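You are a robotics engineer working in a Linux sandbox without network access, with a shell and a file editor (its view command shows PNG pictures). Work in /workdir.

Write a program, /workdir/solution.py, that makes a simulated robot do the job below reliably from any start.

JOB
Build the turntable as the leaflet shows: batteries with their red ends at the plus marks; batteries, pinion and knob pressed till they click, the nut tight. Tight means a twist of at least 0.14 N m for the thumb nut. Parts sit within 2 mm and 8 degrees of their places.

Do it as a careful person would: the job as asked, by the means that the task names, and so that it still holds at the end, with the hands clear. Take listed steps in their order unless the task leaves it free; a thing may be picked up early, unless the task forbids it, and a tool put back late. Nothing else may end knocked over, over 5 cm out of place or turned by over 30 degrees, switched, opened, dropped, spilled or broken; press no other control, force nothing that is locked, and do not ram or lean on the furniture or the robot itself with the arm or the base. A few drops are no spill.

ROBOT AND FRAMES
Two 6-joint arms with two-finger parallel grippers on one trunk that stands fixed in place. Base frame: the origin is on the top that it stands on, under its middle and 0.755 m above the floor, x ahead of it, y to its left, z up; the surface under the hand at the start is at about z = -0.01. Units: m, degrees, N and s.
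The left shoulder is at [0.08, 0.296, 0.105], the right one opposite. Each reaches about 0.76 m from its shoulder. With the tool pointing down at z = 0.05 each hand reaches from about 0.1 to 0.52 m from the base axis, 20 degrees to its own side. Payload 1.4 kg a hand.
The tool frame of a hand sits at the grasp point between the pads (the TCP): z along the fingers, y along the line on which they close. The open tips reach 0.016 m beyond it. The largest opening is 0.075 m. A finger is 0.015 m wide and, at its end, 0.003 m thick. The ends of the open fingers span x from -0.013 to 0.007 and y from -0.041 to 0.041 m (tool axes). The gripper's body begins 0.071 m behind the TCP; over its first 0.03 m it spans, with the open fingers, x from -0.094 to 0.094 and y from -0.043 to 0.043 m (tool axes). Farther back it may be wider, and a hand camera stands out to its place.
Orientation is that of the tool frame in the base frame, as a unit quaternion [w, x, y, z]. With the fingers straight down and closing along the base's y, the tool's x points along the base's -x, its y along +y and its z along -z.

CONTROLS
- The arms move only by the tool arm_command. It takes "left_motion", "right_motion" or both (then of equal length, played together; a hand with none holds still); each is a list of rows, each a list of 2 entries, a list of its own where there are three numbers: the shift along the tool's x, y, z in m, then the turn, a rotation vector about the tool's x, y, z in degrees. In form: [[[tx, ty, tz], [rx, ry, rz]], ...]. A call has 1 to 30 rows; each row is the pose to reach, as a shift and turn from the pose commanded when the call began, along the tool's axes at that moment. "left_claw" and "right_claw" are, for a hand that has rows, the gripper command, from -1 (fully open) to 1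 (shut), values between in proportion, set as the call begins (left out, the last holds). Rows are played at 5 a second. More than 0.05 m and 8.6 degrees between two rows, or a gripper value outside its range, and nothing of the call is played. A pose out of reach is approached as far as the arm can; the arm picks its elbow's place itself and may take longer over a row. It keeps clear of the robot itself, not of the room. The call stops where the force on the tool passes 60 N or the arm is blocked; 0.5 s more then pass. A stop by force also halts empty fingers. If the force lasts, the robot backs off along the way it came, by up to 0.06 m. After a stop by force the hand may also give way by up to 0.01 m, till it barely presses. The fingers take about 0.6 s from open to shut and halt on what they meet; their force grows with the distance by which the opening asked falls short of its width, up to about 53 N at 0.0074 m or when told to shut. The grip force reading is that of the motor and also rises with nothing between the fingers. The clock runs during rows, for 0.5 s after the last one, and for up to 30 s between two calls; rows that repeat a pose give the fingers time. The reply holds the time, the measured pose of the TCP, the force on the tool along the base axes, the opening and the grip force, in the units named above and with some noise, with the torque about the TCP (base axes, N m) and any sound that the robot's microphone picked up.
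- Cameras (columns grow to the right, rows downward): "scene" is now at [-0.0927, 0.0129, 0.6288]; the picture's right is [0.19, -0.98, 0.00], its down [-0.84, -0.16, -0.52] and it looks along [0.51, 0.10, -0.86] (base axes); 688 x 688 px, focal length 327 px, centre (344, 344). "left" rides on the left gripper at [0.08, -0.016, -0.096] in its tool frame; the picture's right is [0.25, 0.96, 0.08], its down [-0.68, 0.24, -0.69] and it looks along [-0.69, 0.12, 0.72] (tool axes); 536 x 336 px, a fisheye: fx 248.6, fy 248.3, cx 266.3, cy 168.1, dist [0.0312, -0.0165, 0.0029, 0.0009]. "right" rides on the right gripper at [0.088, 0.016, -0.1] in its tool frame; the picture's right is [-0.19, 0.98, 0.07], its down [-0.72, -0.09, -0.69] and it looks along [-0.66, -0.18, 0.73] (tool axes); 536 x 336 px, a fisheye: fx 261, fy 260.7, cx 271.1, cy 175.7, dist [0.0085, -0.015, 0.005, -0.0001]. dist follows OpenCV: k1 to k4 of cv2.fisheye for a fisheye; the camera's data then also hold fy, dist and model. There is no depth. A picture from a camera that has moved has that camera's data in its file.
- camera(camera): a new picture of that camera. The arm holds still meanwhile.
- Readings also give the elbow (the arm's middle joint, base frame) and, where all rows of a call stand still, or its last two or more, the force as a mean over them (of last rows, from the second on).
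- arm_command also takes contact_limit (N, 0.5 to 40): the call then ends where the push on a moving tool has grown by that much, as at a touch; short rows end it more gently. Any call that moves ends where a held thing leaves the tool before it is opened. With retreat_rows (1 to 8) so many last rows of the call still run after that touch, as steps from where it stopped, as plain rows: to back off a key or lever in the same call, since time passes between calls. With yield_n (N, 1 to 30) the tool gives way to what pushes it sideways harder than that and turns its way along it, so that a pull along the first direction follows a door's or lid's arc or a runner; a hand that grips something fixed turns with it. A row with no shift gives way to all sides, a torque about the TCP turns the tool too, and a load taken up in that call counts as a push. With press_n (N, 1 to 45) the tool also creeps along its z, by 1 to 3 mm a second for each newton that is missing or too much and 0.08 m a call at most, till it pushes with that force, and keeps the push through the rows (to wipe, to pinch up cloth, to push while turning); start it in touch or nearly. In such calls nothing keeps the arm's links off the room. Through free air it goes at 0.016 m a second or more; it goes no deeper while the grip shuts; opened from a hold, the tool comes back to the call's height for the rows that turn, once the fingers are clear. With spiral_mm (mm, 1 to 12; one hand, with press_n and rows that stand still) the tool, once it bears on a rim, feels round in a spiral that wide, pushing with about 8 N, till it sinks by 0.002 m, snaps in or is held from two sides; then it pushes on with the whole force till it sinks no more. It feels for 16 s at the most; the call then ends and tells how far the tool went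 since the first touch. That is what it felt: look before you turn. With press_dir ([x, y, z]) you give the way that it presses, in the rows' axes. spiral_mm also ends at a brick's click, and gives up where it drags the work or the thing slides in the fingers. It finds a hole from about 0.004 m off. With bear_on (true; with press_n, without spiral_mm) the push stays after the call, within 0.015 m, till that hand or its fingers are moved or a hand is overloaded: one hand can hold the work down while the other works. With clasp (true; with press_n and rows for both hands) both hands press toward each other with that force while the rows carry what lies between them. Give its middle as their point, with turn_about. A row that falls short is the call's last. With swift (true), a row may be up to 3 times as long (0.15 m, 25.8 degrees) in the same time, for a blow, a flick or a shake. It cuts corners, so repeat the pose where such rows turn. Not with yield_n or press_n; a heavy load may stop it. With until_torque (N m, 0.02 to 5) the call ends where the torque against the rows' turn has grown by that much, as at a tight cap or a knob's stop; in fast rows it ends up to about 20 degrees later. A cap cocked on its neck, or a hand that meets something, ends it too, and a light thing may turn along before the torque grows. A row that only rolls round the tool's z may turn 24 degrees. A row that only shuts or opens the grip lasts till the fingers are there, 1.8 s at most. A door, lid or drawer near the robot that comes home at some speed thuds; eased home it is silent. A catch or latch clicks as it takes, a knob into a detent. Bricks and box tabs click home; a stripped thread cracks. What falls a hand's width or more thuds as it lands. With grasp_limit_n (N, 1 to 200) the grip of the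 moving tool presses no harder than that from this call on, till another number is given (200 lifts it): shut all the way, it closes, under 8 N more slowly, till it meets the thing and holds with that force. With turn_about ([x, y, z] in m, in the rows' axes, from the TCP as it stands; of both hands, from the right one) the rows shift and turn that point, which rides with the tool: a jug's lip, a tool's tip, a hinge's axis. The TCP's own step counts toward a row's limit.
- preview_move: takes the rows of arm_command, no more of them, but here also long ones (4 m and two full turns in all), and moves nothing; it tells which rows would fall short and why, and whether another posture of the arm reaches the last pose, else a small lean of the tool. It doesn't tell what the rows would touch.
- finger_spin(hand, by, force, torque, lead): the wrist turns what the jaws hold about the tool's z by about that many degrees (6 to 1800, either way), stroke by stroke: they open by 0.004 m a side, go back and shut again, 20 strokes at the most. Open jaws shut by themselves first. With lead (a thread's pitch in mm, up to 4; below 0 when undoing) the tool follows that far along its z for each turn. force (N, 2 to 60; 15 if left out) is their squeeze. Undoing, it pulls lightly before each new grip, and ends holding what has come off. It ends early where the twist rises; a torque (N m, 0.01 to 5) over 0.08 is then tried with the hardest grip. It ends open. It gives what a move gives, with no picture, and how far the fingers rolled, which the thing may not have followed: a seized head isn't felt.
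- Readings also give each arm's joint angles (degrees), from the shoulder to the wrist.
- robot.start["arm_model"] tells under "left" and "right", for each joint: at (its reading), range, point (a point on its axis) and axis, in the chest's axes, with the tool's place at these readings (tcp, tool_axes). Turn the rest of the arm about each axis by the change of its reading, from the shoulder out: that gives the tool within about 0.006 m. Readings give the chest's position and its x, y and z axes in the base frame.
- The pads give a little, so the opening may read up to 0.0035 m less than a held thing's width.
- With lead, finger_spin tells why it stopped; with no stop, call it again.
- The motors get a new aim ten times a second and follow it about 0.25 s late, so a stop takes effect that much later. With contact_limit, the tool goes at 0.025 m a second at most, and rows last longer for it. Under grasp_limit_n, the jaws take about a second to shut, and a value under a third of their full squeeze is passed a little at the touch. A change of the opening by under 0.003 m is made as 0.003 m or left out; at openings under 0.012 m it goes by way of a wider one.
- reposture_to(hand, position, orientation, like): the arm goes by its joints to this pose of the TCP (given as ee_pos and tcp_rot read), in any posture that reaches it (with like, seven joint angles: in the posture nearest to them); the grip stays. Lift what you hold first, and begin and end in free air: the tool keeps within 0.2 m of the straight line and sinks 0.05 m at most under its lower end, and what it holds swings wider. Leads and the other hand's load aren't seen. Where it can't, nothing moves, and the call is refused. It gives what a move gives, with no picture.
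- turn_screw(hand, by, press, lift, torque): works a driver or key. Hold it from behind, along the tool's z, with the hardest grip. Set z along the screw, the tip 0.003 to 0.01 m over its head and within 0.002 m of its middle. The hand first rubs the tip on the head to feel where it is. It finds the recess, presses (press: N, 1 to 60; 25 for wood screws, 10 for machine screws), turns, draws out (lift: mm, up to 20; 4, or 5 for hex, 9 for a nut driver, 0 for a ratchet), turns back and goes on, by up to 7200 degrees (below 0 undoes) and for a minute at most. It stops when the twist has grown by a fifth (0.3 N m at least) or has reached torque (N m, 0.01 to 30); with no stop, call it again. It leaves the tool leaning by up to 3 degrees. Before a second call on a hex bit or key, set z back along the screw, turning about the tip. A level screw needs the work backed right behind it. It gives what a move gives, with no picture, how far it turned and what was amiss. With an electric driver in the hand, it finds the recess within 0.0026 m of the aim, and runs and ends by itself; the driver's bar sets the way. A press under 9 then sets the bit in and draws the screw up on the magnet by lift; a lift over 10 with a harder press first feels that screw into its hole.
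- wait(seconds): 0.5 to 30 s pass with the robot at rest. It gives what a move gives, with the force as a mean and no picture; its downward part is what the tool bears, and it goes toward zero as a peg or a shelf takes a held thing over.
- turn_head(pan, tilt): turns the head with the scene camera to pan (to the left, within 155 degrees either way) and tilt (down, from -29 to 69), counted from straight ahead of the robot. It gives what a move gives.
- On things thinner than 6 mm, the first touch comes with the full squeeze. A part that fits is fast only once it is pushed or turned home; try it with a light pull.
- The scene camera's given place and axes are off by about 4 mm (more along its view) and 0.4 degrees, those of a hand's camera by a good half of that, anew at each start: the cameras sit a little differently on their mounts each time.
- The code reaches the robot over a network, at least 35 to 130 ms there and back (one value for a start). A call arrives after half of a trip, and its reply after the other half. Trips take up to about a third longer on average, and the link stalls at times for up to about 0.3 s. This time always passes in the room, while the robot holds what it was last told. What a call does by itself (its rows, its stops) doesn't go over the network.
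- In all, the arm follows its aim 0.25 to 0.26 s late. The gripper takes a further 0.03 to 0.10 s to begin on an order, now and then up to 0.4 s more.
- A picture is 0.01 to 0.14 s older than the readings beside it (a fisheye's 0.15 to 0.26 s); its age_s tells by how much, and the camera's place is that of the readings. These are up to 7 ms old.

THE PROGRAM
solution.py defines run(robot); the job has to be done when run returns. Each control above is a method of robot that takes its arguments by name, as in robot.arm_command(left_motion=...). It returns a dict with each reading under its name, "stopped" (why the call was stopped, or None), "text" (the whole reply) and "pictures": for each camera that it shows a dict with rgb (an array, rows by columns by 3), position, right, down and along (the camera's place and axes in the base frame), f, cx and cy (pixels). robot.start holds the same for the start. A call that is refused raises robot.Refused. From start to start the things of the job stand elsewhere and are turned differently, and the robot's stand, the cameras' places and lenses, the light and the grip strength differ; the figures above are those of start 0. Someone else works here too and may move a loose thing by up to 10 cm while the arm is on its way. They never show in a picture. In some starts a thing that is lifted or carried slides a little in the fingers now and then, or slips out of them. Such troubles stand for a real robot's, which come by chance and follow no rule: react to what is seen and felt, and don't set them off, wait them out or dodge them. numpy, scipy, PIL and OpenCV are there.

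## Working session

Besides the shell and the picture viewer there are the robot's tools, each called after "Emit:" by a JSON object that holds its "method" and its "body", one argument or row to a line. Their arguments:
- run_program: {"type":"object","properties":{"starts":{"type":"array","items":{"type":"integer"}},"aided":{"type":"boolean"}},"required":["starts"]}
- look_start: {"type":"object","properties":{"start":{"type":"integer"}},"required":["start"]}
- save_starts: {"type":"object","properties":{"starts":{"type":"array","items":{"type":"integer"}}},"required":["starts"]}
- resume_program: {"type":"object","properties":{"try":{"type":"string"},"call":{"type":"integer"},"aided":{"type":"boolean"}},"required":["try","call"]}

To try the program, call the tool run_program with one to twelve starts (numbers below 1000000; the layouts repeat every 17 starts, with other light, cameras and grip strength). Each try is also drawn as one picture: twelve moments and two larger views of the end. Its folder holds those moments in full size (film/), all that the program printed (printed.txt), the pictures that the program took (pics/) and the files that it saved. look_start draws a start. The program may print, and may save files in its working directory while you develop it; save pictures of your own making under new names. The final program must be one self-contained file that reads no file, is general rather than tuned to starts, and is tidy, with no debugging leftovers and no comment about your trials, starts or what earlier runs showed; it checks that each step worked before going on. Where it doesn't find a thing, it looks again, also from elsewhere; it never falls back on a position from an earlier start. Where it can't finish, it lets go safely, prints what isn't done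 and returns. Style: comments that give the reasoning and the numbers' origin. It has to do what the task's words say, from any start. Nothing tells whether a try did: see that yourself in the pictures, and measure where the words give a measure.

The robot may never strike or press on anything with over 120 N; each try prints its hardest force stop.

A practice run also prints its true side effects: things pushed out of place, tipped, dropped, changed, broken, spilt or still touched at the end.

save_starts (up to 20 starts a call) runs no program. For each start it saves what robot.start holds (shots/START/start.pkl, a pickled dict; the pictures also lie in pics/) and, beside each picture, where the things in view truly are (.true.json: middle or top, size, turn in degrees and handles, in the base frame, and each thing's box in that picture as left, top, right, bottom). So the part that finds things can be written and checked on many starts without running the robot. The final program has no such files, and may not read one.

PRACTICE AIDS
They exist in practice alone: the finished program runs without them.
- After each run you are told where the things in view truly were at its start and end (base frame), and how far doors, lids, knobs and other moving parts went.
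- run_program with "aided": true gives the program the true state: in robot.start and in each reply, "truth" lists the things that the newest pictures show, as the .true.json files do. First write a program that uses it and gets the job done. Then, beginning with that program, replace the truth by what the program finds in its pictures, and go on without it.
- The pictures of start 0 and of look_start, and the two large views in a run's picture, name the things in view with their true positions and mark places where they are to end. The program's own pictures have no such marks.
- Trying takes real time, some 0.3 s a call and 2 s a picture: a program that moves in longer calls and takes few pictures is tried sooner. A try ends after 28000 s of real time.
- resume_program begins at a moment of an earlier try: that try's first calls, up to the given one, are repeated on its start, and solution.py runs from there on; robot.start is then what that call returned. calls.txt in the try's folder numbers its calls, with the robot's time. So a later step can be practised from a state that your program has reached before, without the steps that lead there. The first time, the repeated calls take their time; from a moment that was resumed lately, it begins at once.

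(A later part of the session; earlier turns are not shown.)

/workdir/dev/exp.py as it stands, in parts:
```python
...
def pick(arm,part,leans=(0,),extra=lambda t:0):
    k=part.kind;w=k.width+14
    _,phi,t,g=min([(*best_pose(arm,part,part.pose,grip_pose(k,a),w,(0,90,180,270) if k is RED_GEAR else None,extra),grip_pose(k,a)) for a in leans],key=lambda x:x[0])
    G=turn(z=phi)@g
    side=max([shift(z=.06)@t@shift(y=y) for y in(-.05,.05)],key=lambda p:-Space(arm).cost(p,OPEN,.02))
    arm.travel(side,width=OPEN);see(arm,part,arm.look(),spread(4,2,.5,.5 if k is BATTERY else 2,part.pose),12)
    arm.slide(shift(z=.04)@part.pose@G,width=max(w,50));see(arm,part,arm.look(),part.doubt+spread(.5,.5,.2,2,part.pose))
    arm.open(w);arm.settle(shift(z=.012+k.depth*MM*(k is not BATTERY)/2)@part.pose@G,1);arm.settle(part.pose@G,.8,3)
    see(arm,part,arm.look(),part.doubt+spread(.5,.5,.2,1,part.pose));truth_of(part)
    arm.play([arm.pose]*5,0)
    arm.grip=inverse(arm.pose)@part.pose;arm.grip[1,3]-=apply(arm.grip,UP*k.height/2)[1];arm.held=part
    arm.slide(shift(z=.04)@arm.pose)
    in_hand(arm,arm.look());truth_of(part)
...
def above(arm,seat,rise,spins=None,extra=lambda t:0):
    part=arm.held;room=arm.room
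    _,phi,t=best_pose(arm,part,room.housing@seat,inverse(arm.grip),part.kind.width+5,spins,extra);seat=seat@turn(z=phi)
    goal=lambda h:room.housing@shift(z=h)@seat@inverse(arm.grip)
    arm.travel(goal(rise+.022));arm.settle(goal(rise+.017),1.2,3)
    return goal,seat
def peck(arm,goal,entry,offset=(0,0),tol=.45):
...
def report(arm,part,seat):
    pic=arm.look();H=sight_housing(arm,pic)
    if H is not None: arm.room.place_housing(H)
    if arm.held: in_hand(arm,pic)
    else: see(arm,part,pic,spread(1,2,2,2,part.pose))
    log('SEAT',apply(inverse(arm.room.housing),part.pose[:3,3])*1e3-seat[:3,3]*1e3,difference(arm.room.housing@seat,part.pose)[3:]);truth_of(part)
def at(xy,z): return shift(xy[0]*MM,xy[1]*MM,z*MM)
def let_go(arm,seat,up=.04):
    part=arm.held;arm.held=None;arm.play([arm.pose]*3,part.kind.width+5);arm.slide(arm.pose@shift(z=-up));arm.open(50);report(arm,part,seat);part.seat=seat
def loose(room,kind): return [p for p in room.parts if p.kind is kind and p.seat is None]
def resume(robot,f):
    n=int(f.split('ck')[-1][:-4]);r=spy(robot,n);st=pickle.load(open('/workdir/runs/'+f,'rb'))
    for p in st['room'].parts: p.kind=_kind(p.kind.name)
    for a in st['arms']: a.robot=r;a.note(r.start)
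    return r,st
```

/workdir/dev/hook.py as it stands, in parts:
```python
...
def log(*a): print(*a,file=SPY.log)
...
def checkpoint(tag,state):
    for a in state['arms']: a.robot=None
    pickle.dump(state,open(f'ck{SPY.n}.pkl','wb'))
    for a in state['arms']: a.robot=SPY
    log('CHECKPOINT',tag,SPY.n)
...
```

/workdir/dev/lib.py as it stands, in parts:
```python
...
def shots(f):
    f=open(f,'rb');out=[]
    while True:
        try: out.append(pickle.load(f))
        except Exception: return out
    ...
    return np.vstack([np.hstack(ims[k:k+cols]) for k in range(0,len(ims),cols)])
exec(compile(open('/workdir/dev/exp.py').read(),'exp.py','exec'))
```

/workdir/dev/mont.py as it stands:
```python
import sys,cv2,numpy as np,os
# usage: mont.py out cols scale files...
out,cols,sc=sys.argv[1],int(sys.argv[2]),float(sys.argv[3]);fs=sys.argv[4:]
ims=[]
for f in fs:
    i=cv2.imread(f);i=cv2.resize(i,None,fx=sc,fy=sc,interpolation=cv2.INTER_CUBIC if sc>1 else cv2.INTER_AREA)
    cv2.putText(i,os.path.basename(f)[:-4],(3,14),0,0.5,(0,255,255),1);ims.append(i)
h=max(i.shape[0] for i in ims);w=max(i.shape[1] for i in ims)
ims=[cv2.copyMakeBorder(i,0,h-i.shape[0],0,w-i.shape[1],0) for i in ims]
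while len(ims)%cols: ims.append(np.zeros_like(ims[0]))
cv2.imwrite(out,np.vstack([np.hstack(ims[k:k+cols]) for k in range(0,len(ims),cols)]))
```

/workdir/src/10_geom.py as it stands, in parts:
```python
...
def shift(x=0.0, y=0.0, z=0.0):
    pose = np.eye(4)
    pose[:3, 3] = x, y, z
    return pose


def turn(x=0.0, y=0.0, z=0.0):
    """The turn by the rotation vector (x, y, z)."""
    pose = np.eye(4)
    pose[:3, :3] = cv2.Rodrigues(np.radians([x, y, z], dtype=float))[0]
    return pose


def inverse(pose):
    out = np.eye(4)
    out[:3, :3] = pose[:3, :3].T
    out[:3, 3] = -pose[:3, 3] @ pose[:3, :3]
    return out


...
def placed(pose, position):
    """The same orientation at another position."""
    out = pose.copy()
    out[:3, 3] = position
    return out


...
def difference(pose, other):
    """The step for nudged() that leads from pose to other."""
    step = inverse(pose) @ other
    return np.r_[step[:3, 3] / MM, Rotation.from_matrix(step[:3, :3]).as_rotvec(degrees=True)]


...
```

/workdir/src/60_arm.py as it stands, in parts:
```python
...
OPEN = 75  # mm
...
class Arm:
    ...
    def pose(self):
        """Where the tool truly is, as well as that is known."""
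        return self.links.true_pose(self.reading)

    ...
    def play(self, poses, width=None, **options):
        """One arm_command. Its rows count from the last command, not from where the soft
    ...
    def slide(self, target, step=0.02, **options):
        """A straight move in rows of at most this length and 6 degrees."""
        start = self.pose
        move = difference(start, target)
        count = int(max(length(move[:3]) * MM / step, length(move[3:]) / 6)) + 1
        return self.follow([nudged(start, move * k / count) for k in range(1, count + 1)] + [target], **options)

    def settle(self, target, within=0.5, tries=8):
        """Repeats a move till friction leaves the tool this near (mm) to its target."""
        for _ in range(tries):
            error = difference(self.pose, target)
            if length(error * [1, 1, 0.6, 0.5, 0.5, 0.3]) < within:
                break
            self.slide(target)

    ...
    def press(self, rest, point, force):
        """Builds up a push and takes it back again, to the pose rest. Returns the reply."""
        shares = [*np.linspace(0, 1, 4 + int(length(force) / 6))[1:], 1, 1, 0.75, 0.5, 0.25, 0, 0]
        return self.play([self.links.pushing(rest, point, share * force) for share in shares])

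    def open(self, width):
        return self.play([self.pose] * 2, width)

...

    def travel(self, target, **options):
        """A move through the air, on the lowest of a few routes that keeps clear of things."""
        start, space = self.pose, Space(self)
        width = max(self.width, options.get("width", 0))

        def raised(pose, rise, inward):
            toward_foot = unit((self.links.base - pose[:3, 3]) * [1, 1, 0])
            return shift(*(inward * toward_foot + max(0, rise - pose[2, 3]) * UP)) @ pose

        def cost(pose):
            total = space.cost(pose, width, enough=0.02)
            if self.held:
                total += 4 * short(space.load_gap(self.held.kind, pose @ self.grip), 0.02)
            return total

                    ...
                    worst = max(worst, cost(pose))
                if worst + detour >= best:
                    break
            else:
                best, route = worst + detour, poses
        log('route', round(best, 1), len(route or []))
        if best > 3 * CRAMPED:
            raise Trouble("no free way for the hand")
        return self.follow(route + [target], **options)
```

Emit:
{"method": "resume_program", "body": {
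  "try": "008_start15",
  "call": 24,
  "aided": true
}}

```text
start 15: the program ran to its end; ended at 144 s after 93 calls; force stops 1, the hardest at 63 N; side effects: none; picture: runs/014_start15/film.png
truly, at the start (base frame, m): motor middle [0.298, 0.035, 0.01], turned 68.0 degrees; blue gear middle [0.072, 0.583, 0.001], turned -70.0 degrees; yellow gear middle [0.236, 0.394, 0.01], turned 74.0 degrees; red gear middle [0.243, 0.458, 0.012], turned 129.0 degrees; ball post middle [0.182, 0.376, 0.026], turned 33.0 degrees; ball post middle [0.16, 0.412, 0.026], turned 126.0 degrees; ball post middle [0.149, 0.451, 0.026], turned 88.0 degrees; ball post middle [0.221, 0.578, 0.026], turned 123.0 degrees; platter middle [0.421, -0.283, 0.014], turned 73.0 degrees; pinion middle [0.188, -0.034, 0.0], turned -94.0 degrees; battery middle [0.459, 0.073, 0.01], turned -25.0 degrees; battery middle [0.162, 0.053, 0.001], turned -78.0 degrees; battery middle [0.378, 0.009, 0.001], turned -6.0 degrees; thumb nut middle [0.22, -0.346, 0.011], turned -86.0 degrees; speed knob middle [0.251, 0.029, 0.002], turned 50.0 degrees; turntable leaflet middle [0.384, 0.547, 0.136], turned -86.0 degrees
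truly, at the end (base frame, m): motor middle [0.298, 0.035, 0.01], turned 68.0 degrees; blue gear middle [0.072, 0.583, 0.001], turned -70.0 degrees; yellow gear middle [0.237, 0.394, 0.01], turned 75.0 degrees; red gear middle [0.244, 0.458, 0.012], turned 129.0 degrees; ball post middle [0.182, 0.376, 0.026], turned 33.0 degrees; ball post middle [0.161, 0.412, 0.026], turned 126.0 degrees; ball post middle [0.15, 0.45, 0.026], turned 88.0 degrees; ball post middle [0.222, 0.578, 0.026], turned 123.0 degrees; platter middle [0.422, -0.283, 0.014], turned 73.0 degrees; pinion middle [0.188, -0.034, 0.0], turned -94.0 degrees; battery middle [0.459, 0.072, 0.011], turned -25.0 degrees; battery middle [0.239, 0.217, 0.027], turned -96.0 degrees; battery middle [0.288, 0.216, 0.021], turned -87.0 degrees; thumb nut middle [0.221, -0.346, 0.011], turned -86.0 degrees; speed knob middle [0.251, 0.029, 0.002], turned 50.0 degrees; turntable housing middle [0.314, 0.217, 0.046], turned -86.0 degrees
```

```bash
cd /workdir && dev/l 200| sed -n '/CHECKPOINT above/,/CHECKPOINT done/p' | grep -v "^held\|^housing\| l 1 "
```

```text
CHECKPOINT above 45
    e 12 [ 1.5  -1.03  3.14]
    e 9 [ 0.46  0.47 -1.33]
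    e 6 [-0.76  1.59 -0.01]
grip [1.34 0.08 9.92] [-1.    0.01  0.  ]
    e 4 [-0.11 -0.67  0.42]
    e 2.5 [-0.01 -0.14  0.03]
    e 0 [ 0.09 -0.53  0.34]
    e -2 [ 0.11 -0.83  0.25]
    e -4 [-0.1  -0.72 -0.04]
grip [1.17 0.2  9.96] [-1.    0.    0.01]
SEAT [ 0.57 -0.06  7.88] [-0.07 -0.19  0.14]
TRUTH battery [0.256, 0.219, 0.028] -87.0 12 [0.02, 0.037] in housing [-26.01   0.82  25.  ] ([0.282, 0.22, 0.046], -86.0)
  #57 t73.1 l 10 [ 0.1 -1.7  7.8]  -> [255.1 214.8  31.3] F [-0.9, 0.2, 3.8] w 13.2 54.0  heard: snap
[ 0.15  0.96 -1.24 -0.28 -0.54  0.05]
grip [1.18 0.11 9.91] [-1.    0.    0.01]
SEAT [ 0.41 -0.8   0.9 ] [ 0.13 -0.53  0.24]
TRUTH battery [0.256, 0.218, 0.022] -87.0 12 [0.013, 0.03] in housing [-26.07  -0.64  19.  ] ([0.282, 0.22, 0.046], -87.0)
  #59 t76.6 l 12 [ 0.  -0.2  1.1]  -> [254.6 213.5  30.1] F [-1.2, 0.5, 4.1] w 13.2 54.2  
[-2.01 -0.28 -0.18 -0.16 -0.68  0.44]
grip [1.09 0.13 9.87] [-1.    0.    0.01]
SEAT [ 0.36 -0.92 -0.19] [ 0.22 -0.6   0.15]
TRUTH battery [0.256, 0.218, 0.021] -87.0 12 [0.012, 0.029] in housing [-26.07  -0.64  18.  ] ([0.282, 0.22, 0.046], -87.0)
  #61 t80.7 l 15 [ 0. -0.  0.]  -> [254.6 213.5  30. ] F [-2.1, 1.2, 4.3] w 13.2 53.9  
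[-1.5   0.23  0.2  -0.26 -0.45  0.08]
grip [1.16 0.18 9.84] [-1.    0.    0.01]
SEAT [ 0.35 -0.83 -0.03] [ 0.16 -0.32  0.2 ]
TRUTH battery [0.256, 0.218, 0.021] -87.0 12 [0.012, 0.029] in housing [-26.07  -0.64  18.  ] ([0.282, 0.22, 0.046], -87.0)
  #63 t85.3 l 17 [ 0.  -0.   0.1]  -> [254.6 213.7  30. ] F [1.7, -0.1, 2.4] w 13.2 53.7  
[-1.44 -0.19 -0.11 -0.09 -0.76  0.23]
grip [1.03 0.23 9.83] [-1.    0.    0.01]
SEAT [ 0.42 -0.94 -0.29] [ 0.14 -0.62  0.09]
TRUTH battery [0.256, 0.218, 0.021] -87.0 12 [0.012, 0.029] in housing [-26.07  -0.64  18.  ] ([0.282, 0.22, 0.046], -87.0)
  #65 t87.2 l 3 [ 0. -0.  0.] {'claw': 0.49} -> [255.1 214.6  29.4] F [1.3, -1.5, 1.0] w 19.3 0.0  
  #66 t88.6 l 4 [ -0.1  -0.1 -40.2]  -> [244.4 218.5  64.7] F [-0.5, 0.7, -1.2] w 19.3 0.1  
  #67 t89.8 l 2 [ 0. -0.  0.] {'claw': -0.33} -> [244.7 218.4  65.3] F [0.4, 0.0, 0.0] w 50.1 0.0  
see battery world [0.41 0.32 0.11] [ 0.1   0.28 -0.  ] 0.94 50
SEAT [ 0.62 -0.83 -0.3 ] [ 0.17 -0.36  0.24]
TRUTH battery [0.256, 0.218, 0.021] -87.0 15 [0.012, 0.029] in housing [-26.07  -0.64  18.  ] ([0.282, 0.22, 0.046], -87.0)
CHECKPOINT done 68
CHECKPOINT above 84
    e 12 [ 0.98 -0.28  0.25]
    e 9 [ 0.49 -0.57  1.25]
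    e 6 [ 1.45 -0.65  0.66]
grip [ 1.44  0.17 10.03] [-1.    0.01 -0.01]
    e 4 [ 1.41 -0.69  0.59]
    e 2.5 [ 2.27 -0.09  0.48]
    e 2 [ 2.12 -0.26  0.08]
    e 2 [ 1.8  -0.23  0.18]
    e 2 [ 1.81 -0.15  0.17]
    e 2 [ 1.33 -0.28  0.27]
    e 2 [ 1.29 -0.24  0.38]
    e 2 [ 1.28 -0.32  0.47]
    e 2 [ 1.09 -0.22  0.46]
    e 2 [ 0.99 -0.16  0.45]
    e 2 [ 1.08 -0.21  0.56]
    e 2 [ 1.08 -0.11  0.56]
    e 0 [ 1.58 -0.78  1.75]
    e -2 [ 2.28 -1.07  1.65]
    e -4 [ 2.39 -1.16  3.54]
grip [1.52 0.03 9.9 ] [-1.    0.01 -0.01]
SEAT [ 2.24 -1.14 11.26] [ 0.21 -1.21  6.5 ]
TRUTH battery [0.234, 0.217, 0.033] -87.0 13 [0.024, 0.042] in housing [-80.87   4.65  30.  ] ([0.315, 0.218, 0.046], -86.0)
  #106 t129.1 l 10 [ 0.1 -2.5 11.4]  -> [233.9 210.4  36.7] F [1.7, 0.9, 12.3] w 13.2 54.4  
[-2.72  4.63 -5.94 -7.96 -1.85  0.04]
grip [0.73 0.04 9.93] [-1.    0.01 -0.01]
SEAT [ 5.2  -3.64  5.87] [ 0.3  -1.58  7.88]
TRUTH battery [0.237, 0.216, 0.029] -85.0 17 [0.017, 0.042] in housing [-77.95   3.45  26.  ] ([0.315, 0.218, 0.046], -86.0)
  #108 t132.6 l 12 [ 0.1 -1.5  6.2]  -> [233.2 210.5  35.1] F [0.0, 1.6, 18.1] w 13.2 53.9  
[-3.41  3.82 -4.38 -8.31 -1.45  0.25]
grip [0.68 0.21 9.9 ] [-1.    0.01 -0.01]
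SEAT [ 5.43 -3.76  4.19] [ 0.36 -1.44  8.34]
TRUTH battery [0.237, 0.216, 0.029] -85.0 17 [0.017, 0.042] in housing [-77.95   3.45  26.  ] ([0.315, 0.218, 0.046], -86.0)
  #110 t136.7 l 15 [ 0.1 -1.1  4.4]  -> [233.2 210.4  35.1] F [0.8, 1.5, 22.5] w 13.2 53.7  
[-3.55  3.99 -4.41 -8.64 -1.31  0.27]
grip [0.73 0.29 9.87] [-1.    0.01 -0.01]
SEAT [ 5.56 -3.76  4.41] [ 0.4  -1.27  8.68]
TRUTH battery [0.237, 0.216, 0.03] -85.0 18 [0.017, 0.042] in housing [-77.95   3.45  27.  ] ([0.315, 0.218, 0.046], -86.0)
  #112 t139.8 l 17 [ 0.  -1.2  4.5]  -> [236.5 213.2  37.4] F [0.9, 0.7, 4.1] w 13.2 53.9 stopped in row 10 (left hand): the force on the tool passed its limit at 63 N (the readings are from after the
[ -0.83   7.71  -6.32 -10.07  -0.63   0.45]
grip [0.72 0.15 9.89] [-1.    0.01 -0.01]
SEAT [ 8.85 -1.32  6.82] [ 0.56 -0.74 10.03]
TRUTH battery [0.239, 0.219, 0.029] -85.0 19 [0.016, 0.042] in housing [-75.75   6.3   26.  ] ([0.315, 0.218, 0.046], -86.0)
  #114 t141.7 l 3 [ 0. -0.  0.] {'claw': 0.49} -> [238.  210.4  37.9] F [0.8, 0.6, 3.2] w 19.0 0.0  stops so far: 1, the hardest at 63 N
  #115 t142.9 l 3 [ -0.1  -0.2 -40.2]  -> [220.1 213.7  69.5] F [0.0, 0.7, -0.6] w 19.3 0.0  stops so far: 1, the hardest at 63 N
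  #116 t144.1 l 2 [ 0. -0.  0.] {'claw': -0.33} -> [219.4 212.4  70.2] F [0.6, -0.2, 0.5] w 50.1 0.1  stops so far: 1, the hardest at 63 N
see battery world [-0.1   0.05 -0.36] [0.82 0.5  0.  ] 0.55 66
SEAT [ 8.76 -1.27  6.46] [ 1.33 -0.16 10.04]
TRUTH battery [0.239, 0.217, 0.027] -96.0 20 [0.012, 0.042] in housing [-74.82   5.23  24.  ] ([0.314, 0.217, 0.046], -86.0)
CHECKPOINT done 117
```

```bash
cd /workdir && dev/l 200| sed -n '/CHECKPOINT done 68/,/e 4/p'; python - <<'E'
import sys;sys.path.insert(0,'dev')
from lib import *
for s in shots('runs/014_start15/shots.pk'):
    print(s['n'],[t['centre'] for t in s['truth'] if 'housing' in t['name']],end=';')
E
python dev/mont.py /tmp/a.png 3 .8 runs/014_start15/o00{26,36,39,56,68,89}*.jpg 2>&1 | tail -1; ls runs/014_start15/*.jpg | xargs -n1 basename | tr '\n' ' '
```

```text
CHECKPOINT done 68
pose cost inf 138 gap -18.4 tilt 42.0 [-40.65  20.32 121.34  66.99 -32.14 134.24]
pose cost 0.0 0 gap 20.0 tilt 0.0 [-69.03  13.85 115.55  50.6   -0.    -8.97]
route 2.8 14
  #69 t94.2 l 15 [-155.1  -34.3  -13.5] {'claw': -1.0} -> [214.8  63.6  74.1] F [1.8, -1.8, 1.1] w 75.0 0.0  
see battery world [-3.18 -4.16  0.07] [ 0.34 -0.04  0.  ] 0.95 77
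  #71 t96.0 l 5 [ -5.3 -57.1  21.5] {'claw': -0.33} -> [160.4  45.6  54.2] F [0.3, -0.7, 0.8] w 50.1 0.1  
see battery world [ 0.   -0.94  0.58] [ 0.21 -0.07 -0.  ] 0.98 88
  #73 t97.4 l 2 [ 0. -0.  0.] {'claw': 0.25} -> [160.1  46.   53. ] F [0.7, -1.0, -0.6] w 28.0 0.1  
  #74 t98.6 l 3 [ 1.5  0.  27.8]  -> [159.9  44.2  26.9] F [0.4, 0.2, 1.1] w 28.0 0.0  
  #75 t99.6 l 2 [3.  0.4 1.6]  -> [158.3  47.3  24.7] F [0.2, -0.3, -0.1] w 28.0 0.0  
  #76 t100.6 l 2 [-0.4  1.4 -0.5]  -> [159.2  47.6  24.9] F [-1.2, 1.0, -0.4] w 28.0 0.0  
  #77 t101.6 l 2 [-0.5  0.5 11.8]  -> [159.9  45.7  14. ] F [0.6, -1.5, 0.6] w 28.0 0.1  
  #78 t102.6 l 2 [1.5 0.1 0.8]  -> [160.2  46.7  13.3] F [0.0, -3.5, 1.8] w 28.0 0.1  
see battery world [0.88 0.46 0.38] [-0.83 -0.02  0.  ] 0.82 118
TRUTH battery [0.162, 0.053, 0.001] -78.0 0 [-0.006, 0.009] in housing [-164.14 -153.93   -2.  ] ([0.315, 0.218, 0.046], -86.0)
  #80 t104.6 l 5 [ 0. -0.  0.] {'claw': 1.0} -> [160.5  46.9  13.2] F [0.3, -1.7, 0.5] w 13.2 54.0  
  #81 t106.0 l 4 [ -0.1  -0.2 -40.2]  -> [159.3  50.1  47.8] F [-1.1, 0.0, -1.6] w 13.2 54.2  
held battery world [0.34 0.15 0.28] [ 0.04 -0.45 -0.  ] 0.89 75
grip [ 1.38  0.34 10.18] [-1.    0.01 -0.01]
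TRUTH battery [0.16, 0.055, 0.036] -78.0 1 [0.028, 0.043] in housing [-165.99 -151.79   33.  ] ([0.315, 0.218, 0.046], -86.0)
pose cost 1.67 276 gap 1.9 tilt 6.0 [-40.85 -12.7  138.41  50.33   4.25 -46.75]
route 1.1 10
  #83 t109.2 l 11 [148.6  97.6 -15.8]  -> [229.3 212.   69. ] F [0.6, -1.9, 1.4] w 13.2 54.0  
  #84 t110.2 l 2 [ 1.8 -1.1  9.6]  -> [228.2 213.5  58.6] F [-0.6, -0.4, 2.5] w 13.2 54.2  
CHECKPOINT above 84
  #85 t111.0 l 1 [0.1 0.6 4.3]  -> [230.2 213.4  54.6] F [-0.2, 0.0, 0.6] w 13.2 54.3  
    e 12 [ 0.98 -0.28  0.25]
  #86 t111.8 l 1 [ 0.3 -1.3  3.2]  -> [229.7 213.1  52.6] F [1.0, 1.1, 0.3] w 13.2 54.0  
    e 9 [ 0.49 -0.57  1.25]
  #87 t112.6 l 1 [ 0.5 -0.9  4.2]  -> [230.6 213.   49. ] F [1.7, 0.5, 0.4] w 13.2 53.9  
    e 6 [ 1.45 -0.65  0.66]
  #88 t113.4 l 1 [ 0. -0.  0.]  -> [230.6 213.   49. ] F [1.3, -0.5, 0.2] w 13.2 54.2  
housing [ 0.69 -2.08 -0.03 -0.57 -0.27 -0.32] 0.14 1025
held battery world [-0.18  0.04  0.08] [ 0.02 -0.11 -0.  ] 0.75 87
grip [ 1.44  0.17 10.03] [-1.    0.01 -0.01]
  #90 t114.7 l 1 [ 0.3 -1.6  2.5]  -> [230.7 212.9  46.8] F [1.8, -2.0, 1.0] w 13.2 53.9  
    e 4 [ 1.41 -0.69  0.59]
26 [];28 [];38 [];41 [];50 [[0.282, 0.22, 0.046]];56 [[0.282, 0.22, 0.046]];58 [[0.282, 0.22, 0.046]];60 [[0.282, 0.22, 0.046]];62 [[0.282, 0.22, 0.046]];64 [[0.282, 0.22, 0.046]];68 [[0.282, 0.22, 0.046]];70 [[0.315, 0.218, 0.046]];72 [[0.315, 0.218, 0.046]];79 [[0.315, 0.218, 0.046]];82 [[0.315, 0.218, 0.046]];89 [[0.315, 0.218, 0.046]];105 [[0.315, 0.218, 0.046]];107 [[0.315, 0.218, 0.046]];109 [[0.315, 0.218, 0.046]];111 [[0.315, 0.218, 0.046]];113 [[0.315, 0.218, 0.046]];117 [[0.314, 0.217, 0.046]];
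o0026_see.jpg o0028_see.jpg o0038_see.jpg o0041_held.jpg o0050_held.jpg o0056_held.jpg o0058_held.jpg o0060_held.jpg o0062_held.jpg o0064_held.jpg o0068_see.jpg o0070_see.jpg o0072_see.jpg o0079_see.jpg o0082_held.jpg o0089_held.jpg o0105_held.jpg o0107_held.jpg o0109_held.jpg o0111_held.jpg o0113_held.jpg o0117_see.jpg 
```

```bash
cd /workdir && python - <<'E'
p='src/60_arm.py';s=open(p).read()
s=s.replace('''    def travel(self, target, **options):''','''    def travel(self, target):''').replace('''        width = max(self.width, options.get("width", 0))
''','').replace("space.cost(pose, width, enough=0.02)","space.cost(pose, self.width, enough=0.02)").replace("route + [target], **options)","route + [target])")
open(p,'w').write(s)
p='dev/exp.py';s=open(p).read()
s=s.replace("arm.travel(side,width=OPEN)","arm.travel(side);arm.open(w)").replace(",width=max(w,50))",")").replace("arm.open(w);arm.settle(shift","arm.settle(shift").replace("arm.open(50);","")
s=s.replace("cost(p,OPEN,.02)","cost(p,w,.02)")
s+='''
def fit_in(L,st,part,seat,entry,forces,leans=(0,),spins=None):
    if not L.held: pick(L,part,leans)
    goal,seat=above(L,seat,entry,spins);checkpoint('above',st)
    pt=peck(L,goal,entry);report(L,part,seat);checkpoint('pecked',st)
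    for f in forces:
        rest=shift(z=goal(0)[2,3]-L.pose[2,3])@L.pose
        if f: L.press(rest,pt,-f*UP)
        else: L.slide(rest,.004)
        log(difference(goal(0),L.pose));report(L,part,seat)
        if 'heard' in L.reply['text']: break
    let_go(L,seat,.05);checkpoint('done',st)
'''
open(p,'w').write(s)
E
cat > solution.py <<'E'
import sys;sys.path.insert(0,'/workdir/dev')
from lib import *
def run(robot):
    robot,st=resume(robot,'014_start15/ck68.pkl');L,R=st['arms'];room=st['room']
    L.slide(L.pose@shift(z=-.04))
    fit_in(L,st,loose(room,BATTERY)[-1],at((-52,25),17.9)@turn(x=90),.012,(5,15),(90,-90))
    fit_in(L,st,loose(room,MOTOR)[0],at(MOTOR_AT,8),.0085,(0,5))
    fit_in(L,st,loose(room,PINION)[0],at(MOTOR_AT,30.3),.0097,(0,5,10,20,30))
E
```

```text
(no output)
```

Emit:
{"method": "resume_program", "body": {
  "try": "014_start15",
  "call": 68,
  "aided": true
}}

```text
start 15: the program ran to its end; ended at 216 s after 116 calls; force stops 0; side effects: the hand isn't clear of spin motor; picture: runs/015_start15/film.png
truly, at the start (base frame, m): motor middle [0.298, 0.035, 0.01], turned 68.0 degrees; blue gear middle [0.072, 0.583, 0.001], turned -70.0 degrees; yellow gear middle [0.236, 0.394, 0.01], turned 74.0 degrees; red gear middle [0.243, 0.458, 0.012], turned 129.0 degrees; ball post middle [0.182, 0.376, 0.026], turned 33.0 degrees; ball post middle [0.16, 0.412, 0.026], turned 126.0 degrees; ball post middle [0.149, 0.451, 0.026], turned 88.0 degrees; ball post middle [0.221, 0.578, 0.026], turned 123.0 degrees; platter middle [0.421, -0.283, 0.014], turned 73.0 degrees; pinion middle [0.188, -0.034, 0.0], turned -94.0 degrees; battery middle [0.459, 0.073, 0.01], turned -25.0 degrees; battery middle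 [0.162, 0.053, 0.001], turned -78.0 degrees; battery middle [0.378, 0.009, 0.001], turned -6.0 degrees; thumb nut middle [0.22, -0.346, 0.011], turned -86.0 degrees; speed knob middle [0.251, 0.029, 0.002], turned 50.0 degrees; turntable leaflet middle [0.384, 0.547, 0.136], turned -86.0 degrees
truly, at the end (base frame, m): motor middle [0.311, 0.272, 0.025], turned 86.0 degrees; blue gear middle [0.072, 0.583, 0.001], turned -70.0 degrees; yellow gear middle [0.236, 0.394, 0.01], turned 74.0 degrees; red gear middle [0.243, 0.458, 0.012], turned 129.0 degrees; ball post middle [0.182, 0.376, 0.026], turned 33.0 degrees; ball post middle [0.16, 0.412, 0.026], turned 126.0 degrees; ball post middle [0.149, 0.451, 0.026], turned 88.0 degrees; ball post middle [0.221, 0.578, 0.026], turned 123.0 degrees; platter middle [0.421, -0.283, 0.014], turned 73.0 degrees; pinion middle [0.267, 0.269, 0.016], turned -48.0 degrees; battery middle [0.459, 0.073, 0.01], turned -25.0 degrees; battery middle [0.23, 0.217, 0.022], turned -88.0 degrees; battery middle [0.256, 0.219, 0.021], turned -87.0 degrees; thumb nut middle [0.221, -0.346, 0.011], turned -86.0 degrees; speed knob middle [0.251, 0.029, 0.002], turned 50.0 degrees; turntable housing middle [0.282, 0.22, 0.046], turned -87.0 degrees
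```

```bash
cd /workdir && cat > dev/li <<'E'
#!/bin/bash
/workdir/dev/l ${1:-220}| sed -n '/CHECKPOINT above/,/CHECKPOINT done/p;/^pose cost/p' | grep -v "^held\|^housing\| l 1 \|  e 12\|  e [964] " | sed 's/ (\[0.*//'
E
chmod +x dev/li; dev/li
```

```text
pose cost inf 138 gap -18.4 tilt 42.0 [-40.65  20.32 121.34  66.99 -32.14 134.24]
pose cost 0.0 0 gap 20.0 tilt 0.0 [-69.03  13.85 115.55  50.6   -0.    -8.97]
pose cost 1.13 276 gap 2.5 tilt 6.0 [-40.34 -13.17 138.77  50.12   3.87 -47.28]
CHECKPOINT above 88
grip [ 0.48 -0.05  9.67] [-1.    0.01 -0.  ]
    e 2.5 [-0.2  -1.35  0.1 ]
    e 2 [-0.72 -0.74 -0.89]
    e 2 [-0.02 -0.05 -0.7 ]
    e 0 [ 0.48 -0.05  1.2 ]
    e -2 [0.59 0.28 0.12]
    e -4 [0.77 0.17 0.52]
grip [0.39 0.03 9.67] [-1.    0.01 -0.  ]
SEAT [0.82 0.06 8.49] [ 0.36  0.17 -0.13]
TRUTH battery [0.23, 0.218, 0.029] -88.0 6 [0.021, 0.037] in housing [-52.03   0.72  26.  ]
CHECKPOINT pecked 101
  #102 t124.8 l 10 [ 0.  -0.8  8.4]  -> [229.7 213.9  31.1] F [-1.2, -0.9, 3.7] w 13.2 53.6  heard: snap
[-0.84  0.08 -1.32  0.18  0.04  0.37]
grip [0.4  0.26 9.64] [-1.    0.01  0.  ]
SEAT [ 0.49 -0.6   1.32] [ 0.38  0.19 -0.25]
TRUTH battery [0.23, 0.217, 0.022] -88.0 6 [0.014, 0.03] in housing [-52.09  -0.27  19.  ]
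  #104 t126.7 l 3 [ 0. -0.  0.] {'claw': 0.49} -> [230.3 214.4  29.3] F [-0.5, -0.9, 1.0] w 19.3 0.1  
  #105 t128.1 l 4 [ -0.   -0.1 -50.2]  -> [223.7 216.6  75.9] F [-1.0, 0.3, -1.6] w 19.3 0.1  
see battery world [0.1  0.15 0.35] [-0.02 -0.13 -0.  ] 0.91 64
SEAT [ 0.15 -0.1   1.68] [ 0.17  0.06 -0.05]
TRUTH battery [0.23, 0.217, 0.022] -88.0 6 [0.014, 0.03] in housing [-52.09  -0.27  19.  ]
CHECKPOINT done 106
pose cost 0.0 240 gap 11.3 tilt 0.0 [-48.5   31.38  88.25  60.37  -0.    -3.5 ]
pose cost 0.76 80 gap 2.8 tilt 0.0 [-11.12   7.86 117.15  55.09  -0.16 -25.97]
CHECKPOINT above 121
grip [-0.05  0.56  9.73] [-0.  0. -1.]
    e 2.5 [0.03 0.5  0.97]
    e 2 [ 0.4   0.17 -0.03]
    e 0 [-0.21  0.67 -0.42]
    e -2 [0.4  0.02 0.49]
    e -4 [ 1.09 -0.68  1.29]
grip [-0.04  0.54  9.67] [-0.  0. -1.]
SEAT [1.13 0.07 5.9 ] [ 0.61  0.32 -0.18]
TRUTH motor [0.311, 0.274, 0.033] 83.0 1 [0.017, 0.05] in housing [31.79 52.41 30.  ]
CHECKPOINT pecked 133
  #134 t156.8 l 3 [-0.   0.1  5.9]  -> [312.3 272.4  34.7] F [-0.4, -1.1, 0.2] w 22.1 54.1  
[-1.07  1.2   0.11  0.64  0.23  0.03]
grip [-0.02  0.53  9.64] [-0.  0. -1.]
SEAT [ 1.01 -0.33  0.29] [ 0.47  0.45 -0.18]
TRUTH motor [0.311, 0.273, 0.028] 83.0 1 [0.012, 0.044] in housing [31.73 51.41 25.  ]
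  #136 t159.9 l 10 [0.  0.  0.3]  -> [312.4 272.4  34.7] F [1.2, -1.3, 2.7] w 22.4 54.2  
[-1.4   0.66 -0.23  0.54  0.17  0.13]
grip [0.1  0.43 9.59] [ 0.  0. -1.]
SEAT [ 0.91 -0.38  0.27] [ 0.28  0.5  -0.09]
TRUTH motor [0.311, 0.273, 0.028] 83.0 1 [0.011, 0.044] in housing [31.73 51.41 25.  ]
  #138 t161.6 l 3 [ 0. -0.  0.] {'claw': 0.23} -> [311.3 271.   35.2] F [0.4, -0.3, 1.6] w 29.4 0.1  
  #139 t163.0 l 4 [  0.   -0.2 -50.2]  -> [309.4 271.6  79.3] F [-0.4, -0.2, -0.8] w 29.4 0.2  
see motor world [-0.55 -0.   -1.42] [-0.3  -0.21  0.  ] 0.91 46
SEAT [ 0.32 -0.64 -1.81] [-0.09  0.37 -0.1 ]
TRUTH motor [0.311, 0.273, 0.025] 84.0 0 [0.009, 0.041] in housing [31.73 51.41 22.  ]
CHECKPOINT done 140
pose cost 0.0 20 gap 20.0 tilt 0.0 [-69.58  32.22  88.87  58.91  -0.    -4.42]
pose cost 0.0 330 gap 5.4 tilt 0.0 [ -6.28   7.37 113.92  58.53  -0.12  -0.42]
CHECKPOINT above 160
grip [-0.5   0.25 13.4 ] [-0.   -0.01 -1.  ]
    e 2.5 [-0.13  0.32  0.32]
    e 0 [ 2.19 -0.09  0.04]
    e -2 [-0.71  0.21 -0.95]
    e -4 [-0.62  0.4   0.95]
grip [-0.5   0.11 13.41] [-0.   -0.01 -1.  ]
SEAT [-0.99  0.48  6.61] [-0.07  0.29 -0.07]
TRUTH pinion [0.307, 0.273, 0.047] -27.0 1 [0.041, 0.053] in housing [27.74 51.62 44.  ]
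CHECKPOINT pecked 171
  #172 t197.8 l 3 [-0.   0.   6.6]  -> [309.5 272.7  56.3] F [0.8, 0.0, 7.6] w 11.8 53.9  
[ 0.89 -0.45 -5.96 -0.07  0.15  0.2 ]
grip [-0.57  0.07 13.39] [-0.   -0.01 -1.  ]
SEAT [-0.97  0.42  6.47] [-0.1   0.29  0.03]
TRUTH pinion [0.307, 0.273, 0.047] -26.0 1 [0.041, 0.053] in housing [27.74 51.62 44.  ]
  #174 t200.8 l 10 [-0.   0.   6.5]  -> [309.6 273.8  56.2] F [-1.0, -0.3, 8.9] w 11.8 54.1  
[ 0.99  1.42 -6.07  0.05 -0.25  0.  ]
grip [-0.5   0.03 13.4 ] [-0.   -0.01 -1.  ]
SEAT [-0.96  0.48  6.44] [ 0.1  -0.18 -0.13]
TRUTH pinion [0.307, 0.273, 0.047] -27.0 1 [0.041, 0.053] in housing [27.74 51.62 44.  ]
  #176 t204.1 l 11 [0.  0.  6.5]  -> [309.4 272.8  55.8] F [1.7, 0.3, 13.5] w 11.8 54.1  
[ 1.12 -0.68 -6.1   0.   -0.48  0.33]
grip [-0.46  0.04 13.39] [-0.   -0.01 -1.  ]
SEAT [-1.06  0.56  6.29] [ 0.09 -0.5  -0.04]
TRUTH pinion [0.307, 0.274, 0.047] -26.0 2 [0.041, 0.053] in housing [27.79 52.62 44.  ]
  #178 t207.7 l 13 [0.1 0.  6.3]  -> [309.  273.6  53.6] F [-0.4, -0.4, 18.6] w 11.8 54.2  
[ 1.74  1.2  -4.17  0.27 -0.78  0.03]
grip [-0.81  0.16 13.36] [-0.   -0.01 -1.  ]
SEAT [-1.28  0.56  4.82] [ 0.07 -0.84 -0.05]
TRUTH pinion [0.307, 0.274, 0.047] -24.0 9 [0.04, 0.054] in housing [27.79 52.62 44.  ]
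  #180 t211.7 l 15 [0.1 0.  4.8]  -> [305.6 273.9  45. ] F [1.4, -0.1, 14.9] w 11.8 53.1  
[ 4.48  0.43  3.86  0.18  0.71 -0.04]
grip [-0.82  0.26 13.35] [-0.   -0.01 -1.  ]
SEAT [-5.01  1.39 -4.15] [-0.39  0.72  0.07]
TRUTH pinion [0.303, 0.274, 0.042] -25.0 46 [0.032, 0.052] in housing [23.8  52.83 39.  ]
  #182 t214.0 l 3 [ 0. -0.  0.] {'claw': 0.52} -> [304.2 273.6  46.5] F [-0.1, 0.7, 0.5] w 17.9 0.1  
  #183 t215.4 l 4 [  0.1  -0.2 -50.2]  -> [307.6 274.6  72.1] F [-0.7, 0.4, -1.1] w 17.9 0.1  
see pinion world [0.09 0.86 0.55] [-0.49 -0.19 -0.  ] 0.32 38
SEAT [-4.27  1.7  -5.01] [-1.11  0.34  0.03]
TRUTH pinion [0.267, 0.269, 0.016] -48.0 90 [0.008, 0.024] in housing [-12.41  49.72  13.  ]
CHECKPOINT done 184
```

```bash
cd /workdir && dev/l 200| sed -n '/CHECKPOINT done 140/,/CHECKPOINT pecked/p' | grep -v " l 1 \|   e "; cd runs/015_start15; python ../../dev/mont.py /tmp/a.png 3 .8 $(ls o01[4-7]*.jpg | sed -n 2,7p)
```

```text
CHECKPOINT done 140
pose cost 0.0 20 gap 20.0 tilt 0.0 [-69.58  32.22  88.87  58.91  -0.    -4.42]
route 0.6 18
  #141 t168.1 l 19 [ -65.3 -355.5   12.2]  -> [138.8 -47.4  72.9] F [0.8, -3.4, 0.9] w 29.4 0.0  
  #142 t169.1 l 2 [ 0.  0. -0.] {'claw': 0.28} -> [137.9 -46.9  73.3] F [0.0, -0.8, 0.0] w 26.6 0.1  
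see pinion world [-0.39 -6.49  0.6 ] [ 0.    0.03 -0.  ] 0.8 41
  #144 t170.7 l 4 [-7.1 50.4 19.4]  -> [189.  -40.2  55.9] F [-0.5, 0.4, -0.5] w 26.6 0.0  
see pinion world [-0.18  0.37  0.07] [ 0.   -0.01 -0.  ] 0.86 49
  #146 t172.0 l 3 [-0.3 -1.  25.5]  -> [190.5 -42.   30.8] F [1.5, -2.9, 0.2] w 26.6 0.1  
  #147 t173.0 l 2 [ 1.8 -1.6  0. ]  -> [189.2 -41.7  30.6] F [1.8, -2.8, -0.2] w 26.6 0.1  
  #148 t174.0 l 2 [ 1.2 -0.4 -0.2]  -> [187.9 -38.6  29.8] F [-0.6, 1.7, -0.1] w 26.6 0.0  
  #149 t175.0 l 2 [-2.1  0.  -1. ]  -> [189.2 -40.4  29. ] F [-0.2, 0.2, -0.1] w 26.6 0.1  
  #150 t176.0 l 2 [-0.  -0.8 -1.8]  -> [188.  -40.6  29.5] F [0.5, -0.2, -1.0] w 26.6 0.1  
  #151 t177.0 l 2 [-0.2  0.5 15.3]  -> [188.8 -43.8  20. ] F [0.3, 0.5, 0.5] w 26.6 0.1  
  #152 t178.0 l 2 [3.2 0.5 5.7]  -> [188.2 -41.   14.4] F [1.5, -0.7, 3.9] w 26.3 0.0  
see pinion world [-0.37 -0.29  0.01] [-0.01 -0.02  0.  ] 0.41 58
TRUTH pinion [0.188, -0.034, 0.0] -94.0 0 [-0.006, 0.006] in housing [-107.16 -248.73   -3.  ] ([0.282, 0.22, 0.046], -87.0)
  #154 t180.0 l 5 [ 0. -0.  0.] {'claw': 1.0} -> [186.9 -41.2  14.5] F [-0.3, 1.4, -0.2] w 11.8 53.9  
  #155 t181.4 l 4 [ -0.   -0.4 -40.1]  -> [186.1 -39.6  47.5] F [0.0, 0.2, -1.4] w 11.8 54.2  
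held pinion world [0.14 0.02 0.01] [-0.01 -0.01  0.  ] 0.4 30
grip [-0.1   0.14 13.47] [-0.   -0.01 -1.  ]
TRUTH pinion [0.187, -0.033, 0.033] -94.0 1 [0.027, 0.039] in housing [-108.11 -247.68   30.  ] ([0.282, 0.22, 0.046], -87.0)
pose cost 0.0 330 gap 5.4 tilt 0.0 [ -6.28   7.37 113.92  58.53  -0.12  -0.42]
route 0.7 15
  #157 t185.6 l 16 [271.1 198.9 -33.6]  -> [312.4 272.6  86.9] F [0.5, -0.7, 0.9] w 11.8 54.3  
  #158 t186.6 l 2 [2.1 0.3 8.9]  -> [309.6 272.5  76.8] F [0.0, -0.1, 0.3] w 11.8 54.2  
  #159 t187.6 l 2 [-0.8  0.7 -1.1]  -> [309.3 272.9  76.4] F [-0.7, -0.5, 0.0] w 11.8 53.7  
  #160 t188.6 l 2 [-1.1  0.3 -1.5]  -> [310.6 273.3  77.8] F [-1.3, 0.3, -0.4] w 11.8 53.4  
CHECKPOINT above 160
housing [ 0.18 -0.1  -0.91  0.01 -0.06  0.04] 0.79 848
held pinion world [0.41 0.07 0.06] [ 0.   -0.03  0.  ] 0.52 29
grip [-0.5   0.25 13.4 ] [-0.   -0.01 -1.  ]
housing [ 0.15 -0.2   0.15 -0.07  0.   -0.02] 0.77 864
held pinion world [-0.01 -0.15 -0.01] [0.01 0.   0.  ] 0.5 26
grip [-0.5   0.11 13.41] [-0.   -0.01 -1.  ]
SEAT [-0.99  0.48  6.61] [-0.07  0.29 -0.07]
TRUTH pinion [0.307, 0.273, 0.047] -27.0 1 [0.041, 0.053] in housing [27.74 51.62 44.  ] ([0.282, 0.22, 0.046], -87.0)
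CHECKPOINT pecked 171
```

View /tmp/a.png

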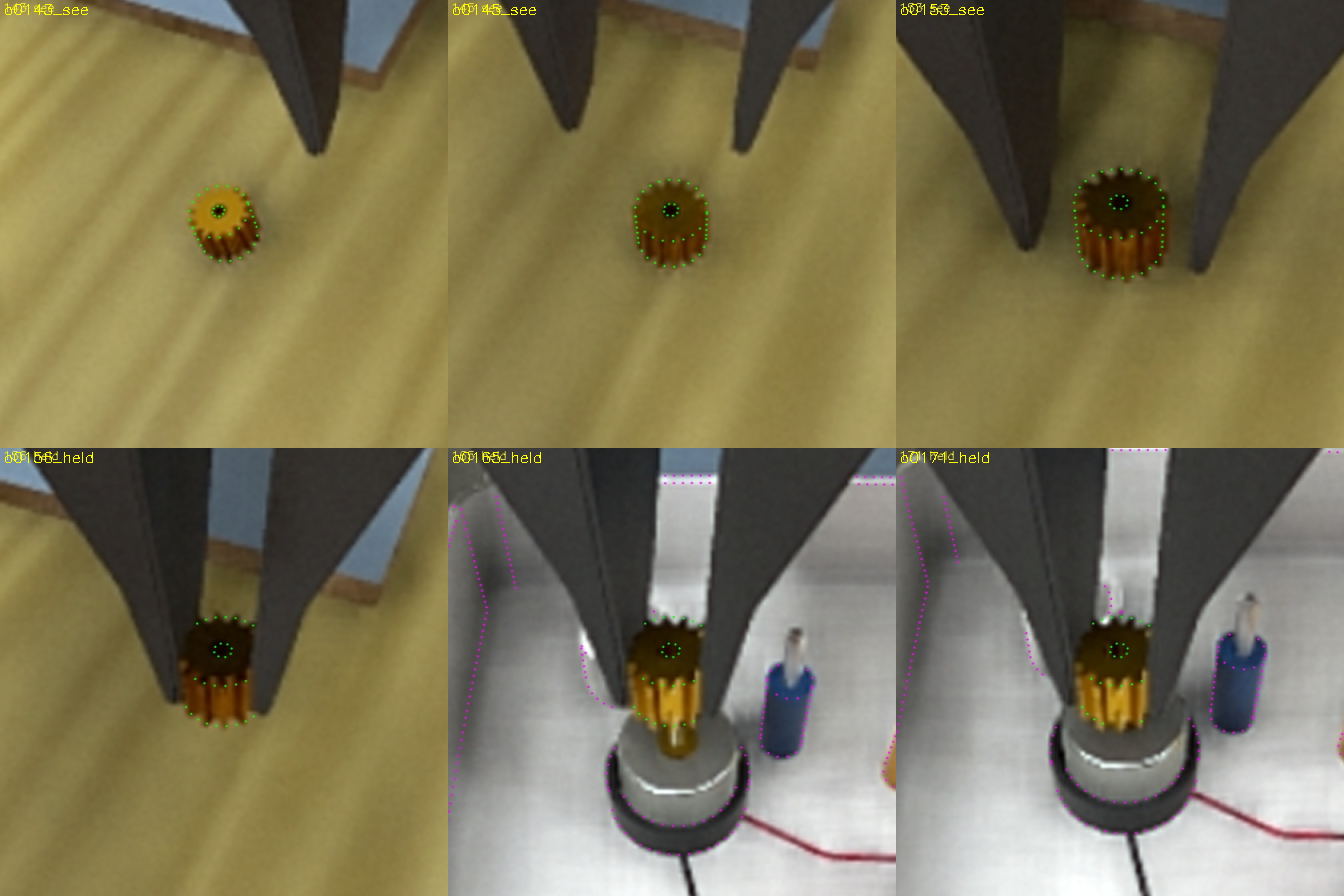

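```bash
cd /workdir && cat > solution.py <<'E'
import sys;sys.path.insert(0,'/workdir/dev')
from lib import *
def run(robot):
    robot,st=resume(robot,'015_start15/ck171.pkl');L,R=st['arms'];room=st['room']
    part=L.held;seat=placed(inverse(room.housing)@part.pose,[.0326,.0506,.0303])
    L.play([L.pose]*3,press_n=15,spiral_mm=3);report(L,part,seat)
    for i in range(6):
        if L.force[2]<2.5: break
        L.slide(shift(z=L.force[2]*MM)@L.pose)
    report(L,part,seat)
    let_go(L,seat,.05);checkpoint('done',st)
    fit_in(L,st,loose(room,BLUE_GEAR)[0],at(BLUE_AT,30.3),.0142,(0,))
E
```

```text
(no output)
```

Emit:
{"method": "resume_program", "body": {
  "try": "015_start15",
  "call": 171,
  "aided": true
}}

```text
start 15: the program ran to its end; ended at 259 s after 45 calls; force stops 0; side effects: none; picture: runs/016_start15/film.png
truly, at the start (base frame, m): motor middle [0.298, 0.035, 0.01], turned 68.0 degrees; blue gear middle [0.072, 0.583, 0.001], turned -70.0 degrees; yellow gear middle [0.236, 0.394, 0.01], turned 74.0 degrees; red gear middle [0.243, 0.458, 0.012], turned 129.0 degrees; ball post middle [0.182, 0.376, 0.026], turned 33.0 degrees; ball post middle [0.16, 0.412, 0.026], turned 126.0 degrees; ball post middle [0.149, 0.451, 0.026], turned 88.0 degrees; ball post middle [0.221, 0.578, 0.026], turned 123.0 degrees; platter middle [0.421, -0.283, 0.014], turned 73.0 degrees; pinion middle [0.188, -0.034, 0.0], turned -94.0 degrees; battery middle [0.459, 0.073, 0.01], turned -25.0 degrees; battery middle [0.162, 0.053, 0.001], turned -78.0 degrees; battery middle [0.378, 0.009, 0.001], turned -6.0 degrees; thumb nut middle [0.22, -0.346, 0.011], turned -86.0 degrees; speed knob middle [0.251, 0.029, 0.002],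 turned 50.0 degrees; turntable leaflet middle [0.384, 0.547, 0.136], turned -86.0 degrees
truly, at the end (base frame, m): motor middle [0.311, 0.273, 0.025], turned 84.0 degrees; blue gear middle [0.293, 0.244, 0.016], turned 15.0 degrees; yellow gear middle [0.236, 0.394, 0.01], turned 74.0 degrees; red gear middle [0.243, 0.458, 0.012], turned 129.0 degrees; ball post middle [0.182, 0.376, 0.026], turned 33.0 degrees; ball post middle [0.16, 0.412, 0.026], turned 126.0 degrees; ball post middle [0.149, 0.451, 0.026], turned 88.0 degrees; ball post middle [0.221, 0.578, 0.026], turned 123.0 degrees; platter middle [0.421, -0.283, 0.014], turned 73.0 degrees; pinion middle [0.271, 0.27, 0.016], turned -124.0 degrees; battery middle [0.459, 0.073, 0.01], turned -25.0 degrees; battery middle [0.23, 0.217, 0.022], turned -88.0 degrees; battery middle [0.256, 0.219, 0.021], turned -87.0 degrees; thumb nut middle [0.221, -0.346, 0.011], turned -86.0 degrees; speed knob middle [0.251, 0.029, 0.002], turned 50.0 degrees; turntable housing middle [0.282, 0.22, 0.046], turned -87.0 degrees
```

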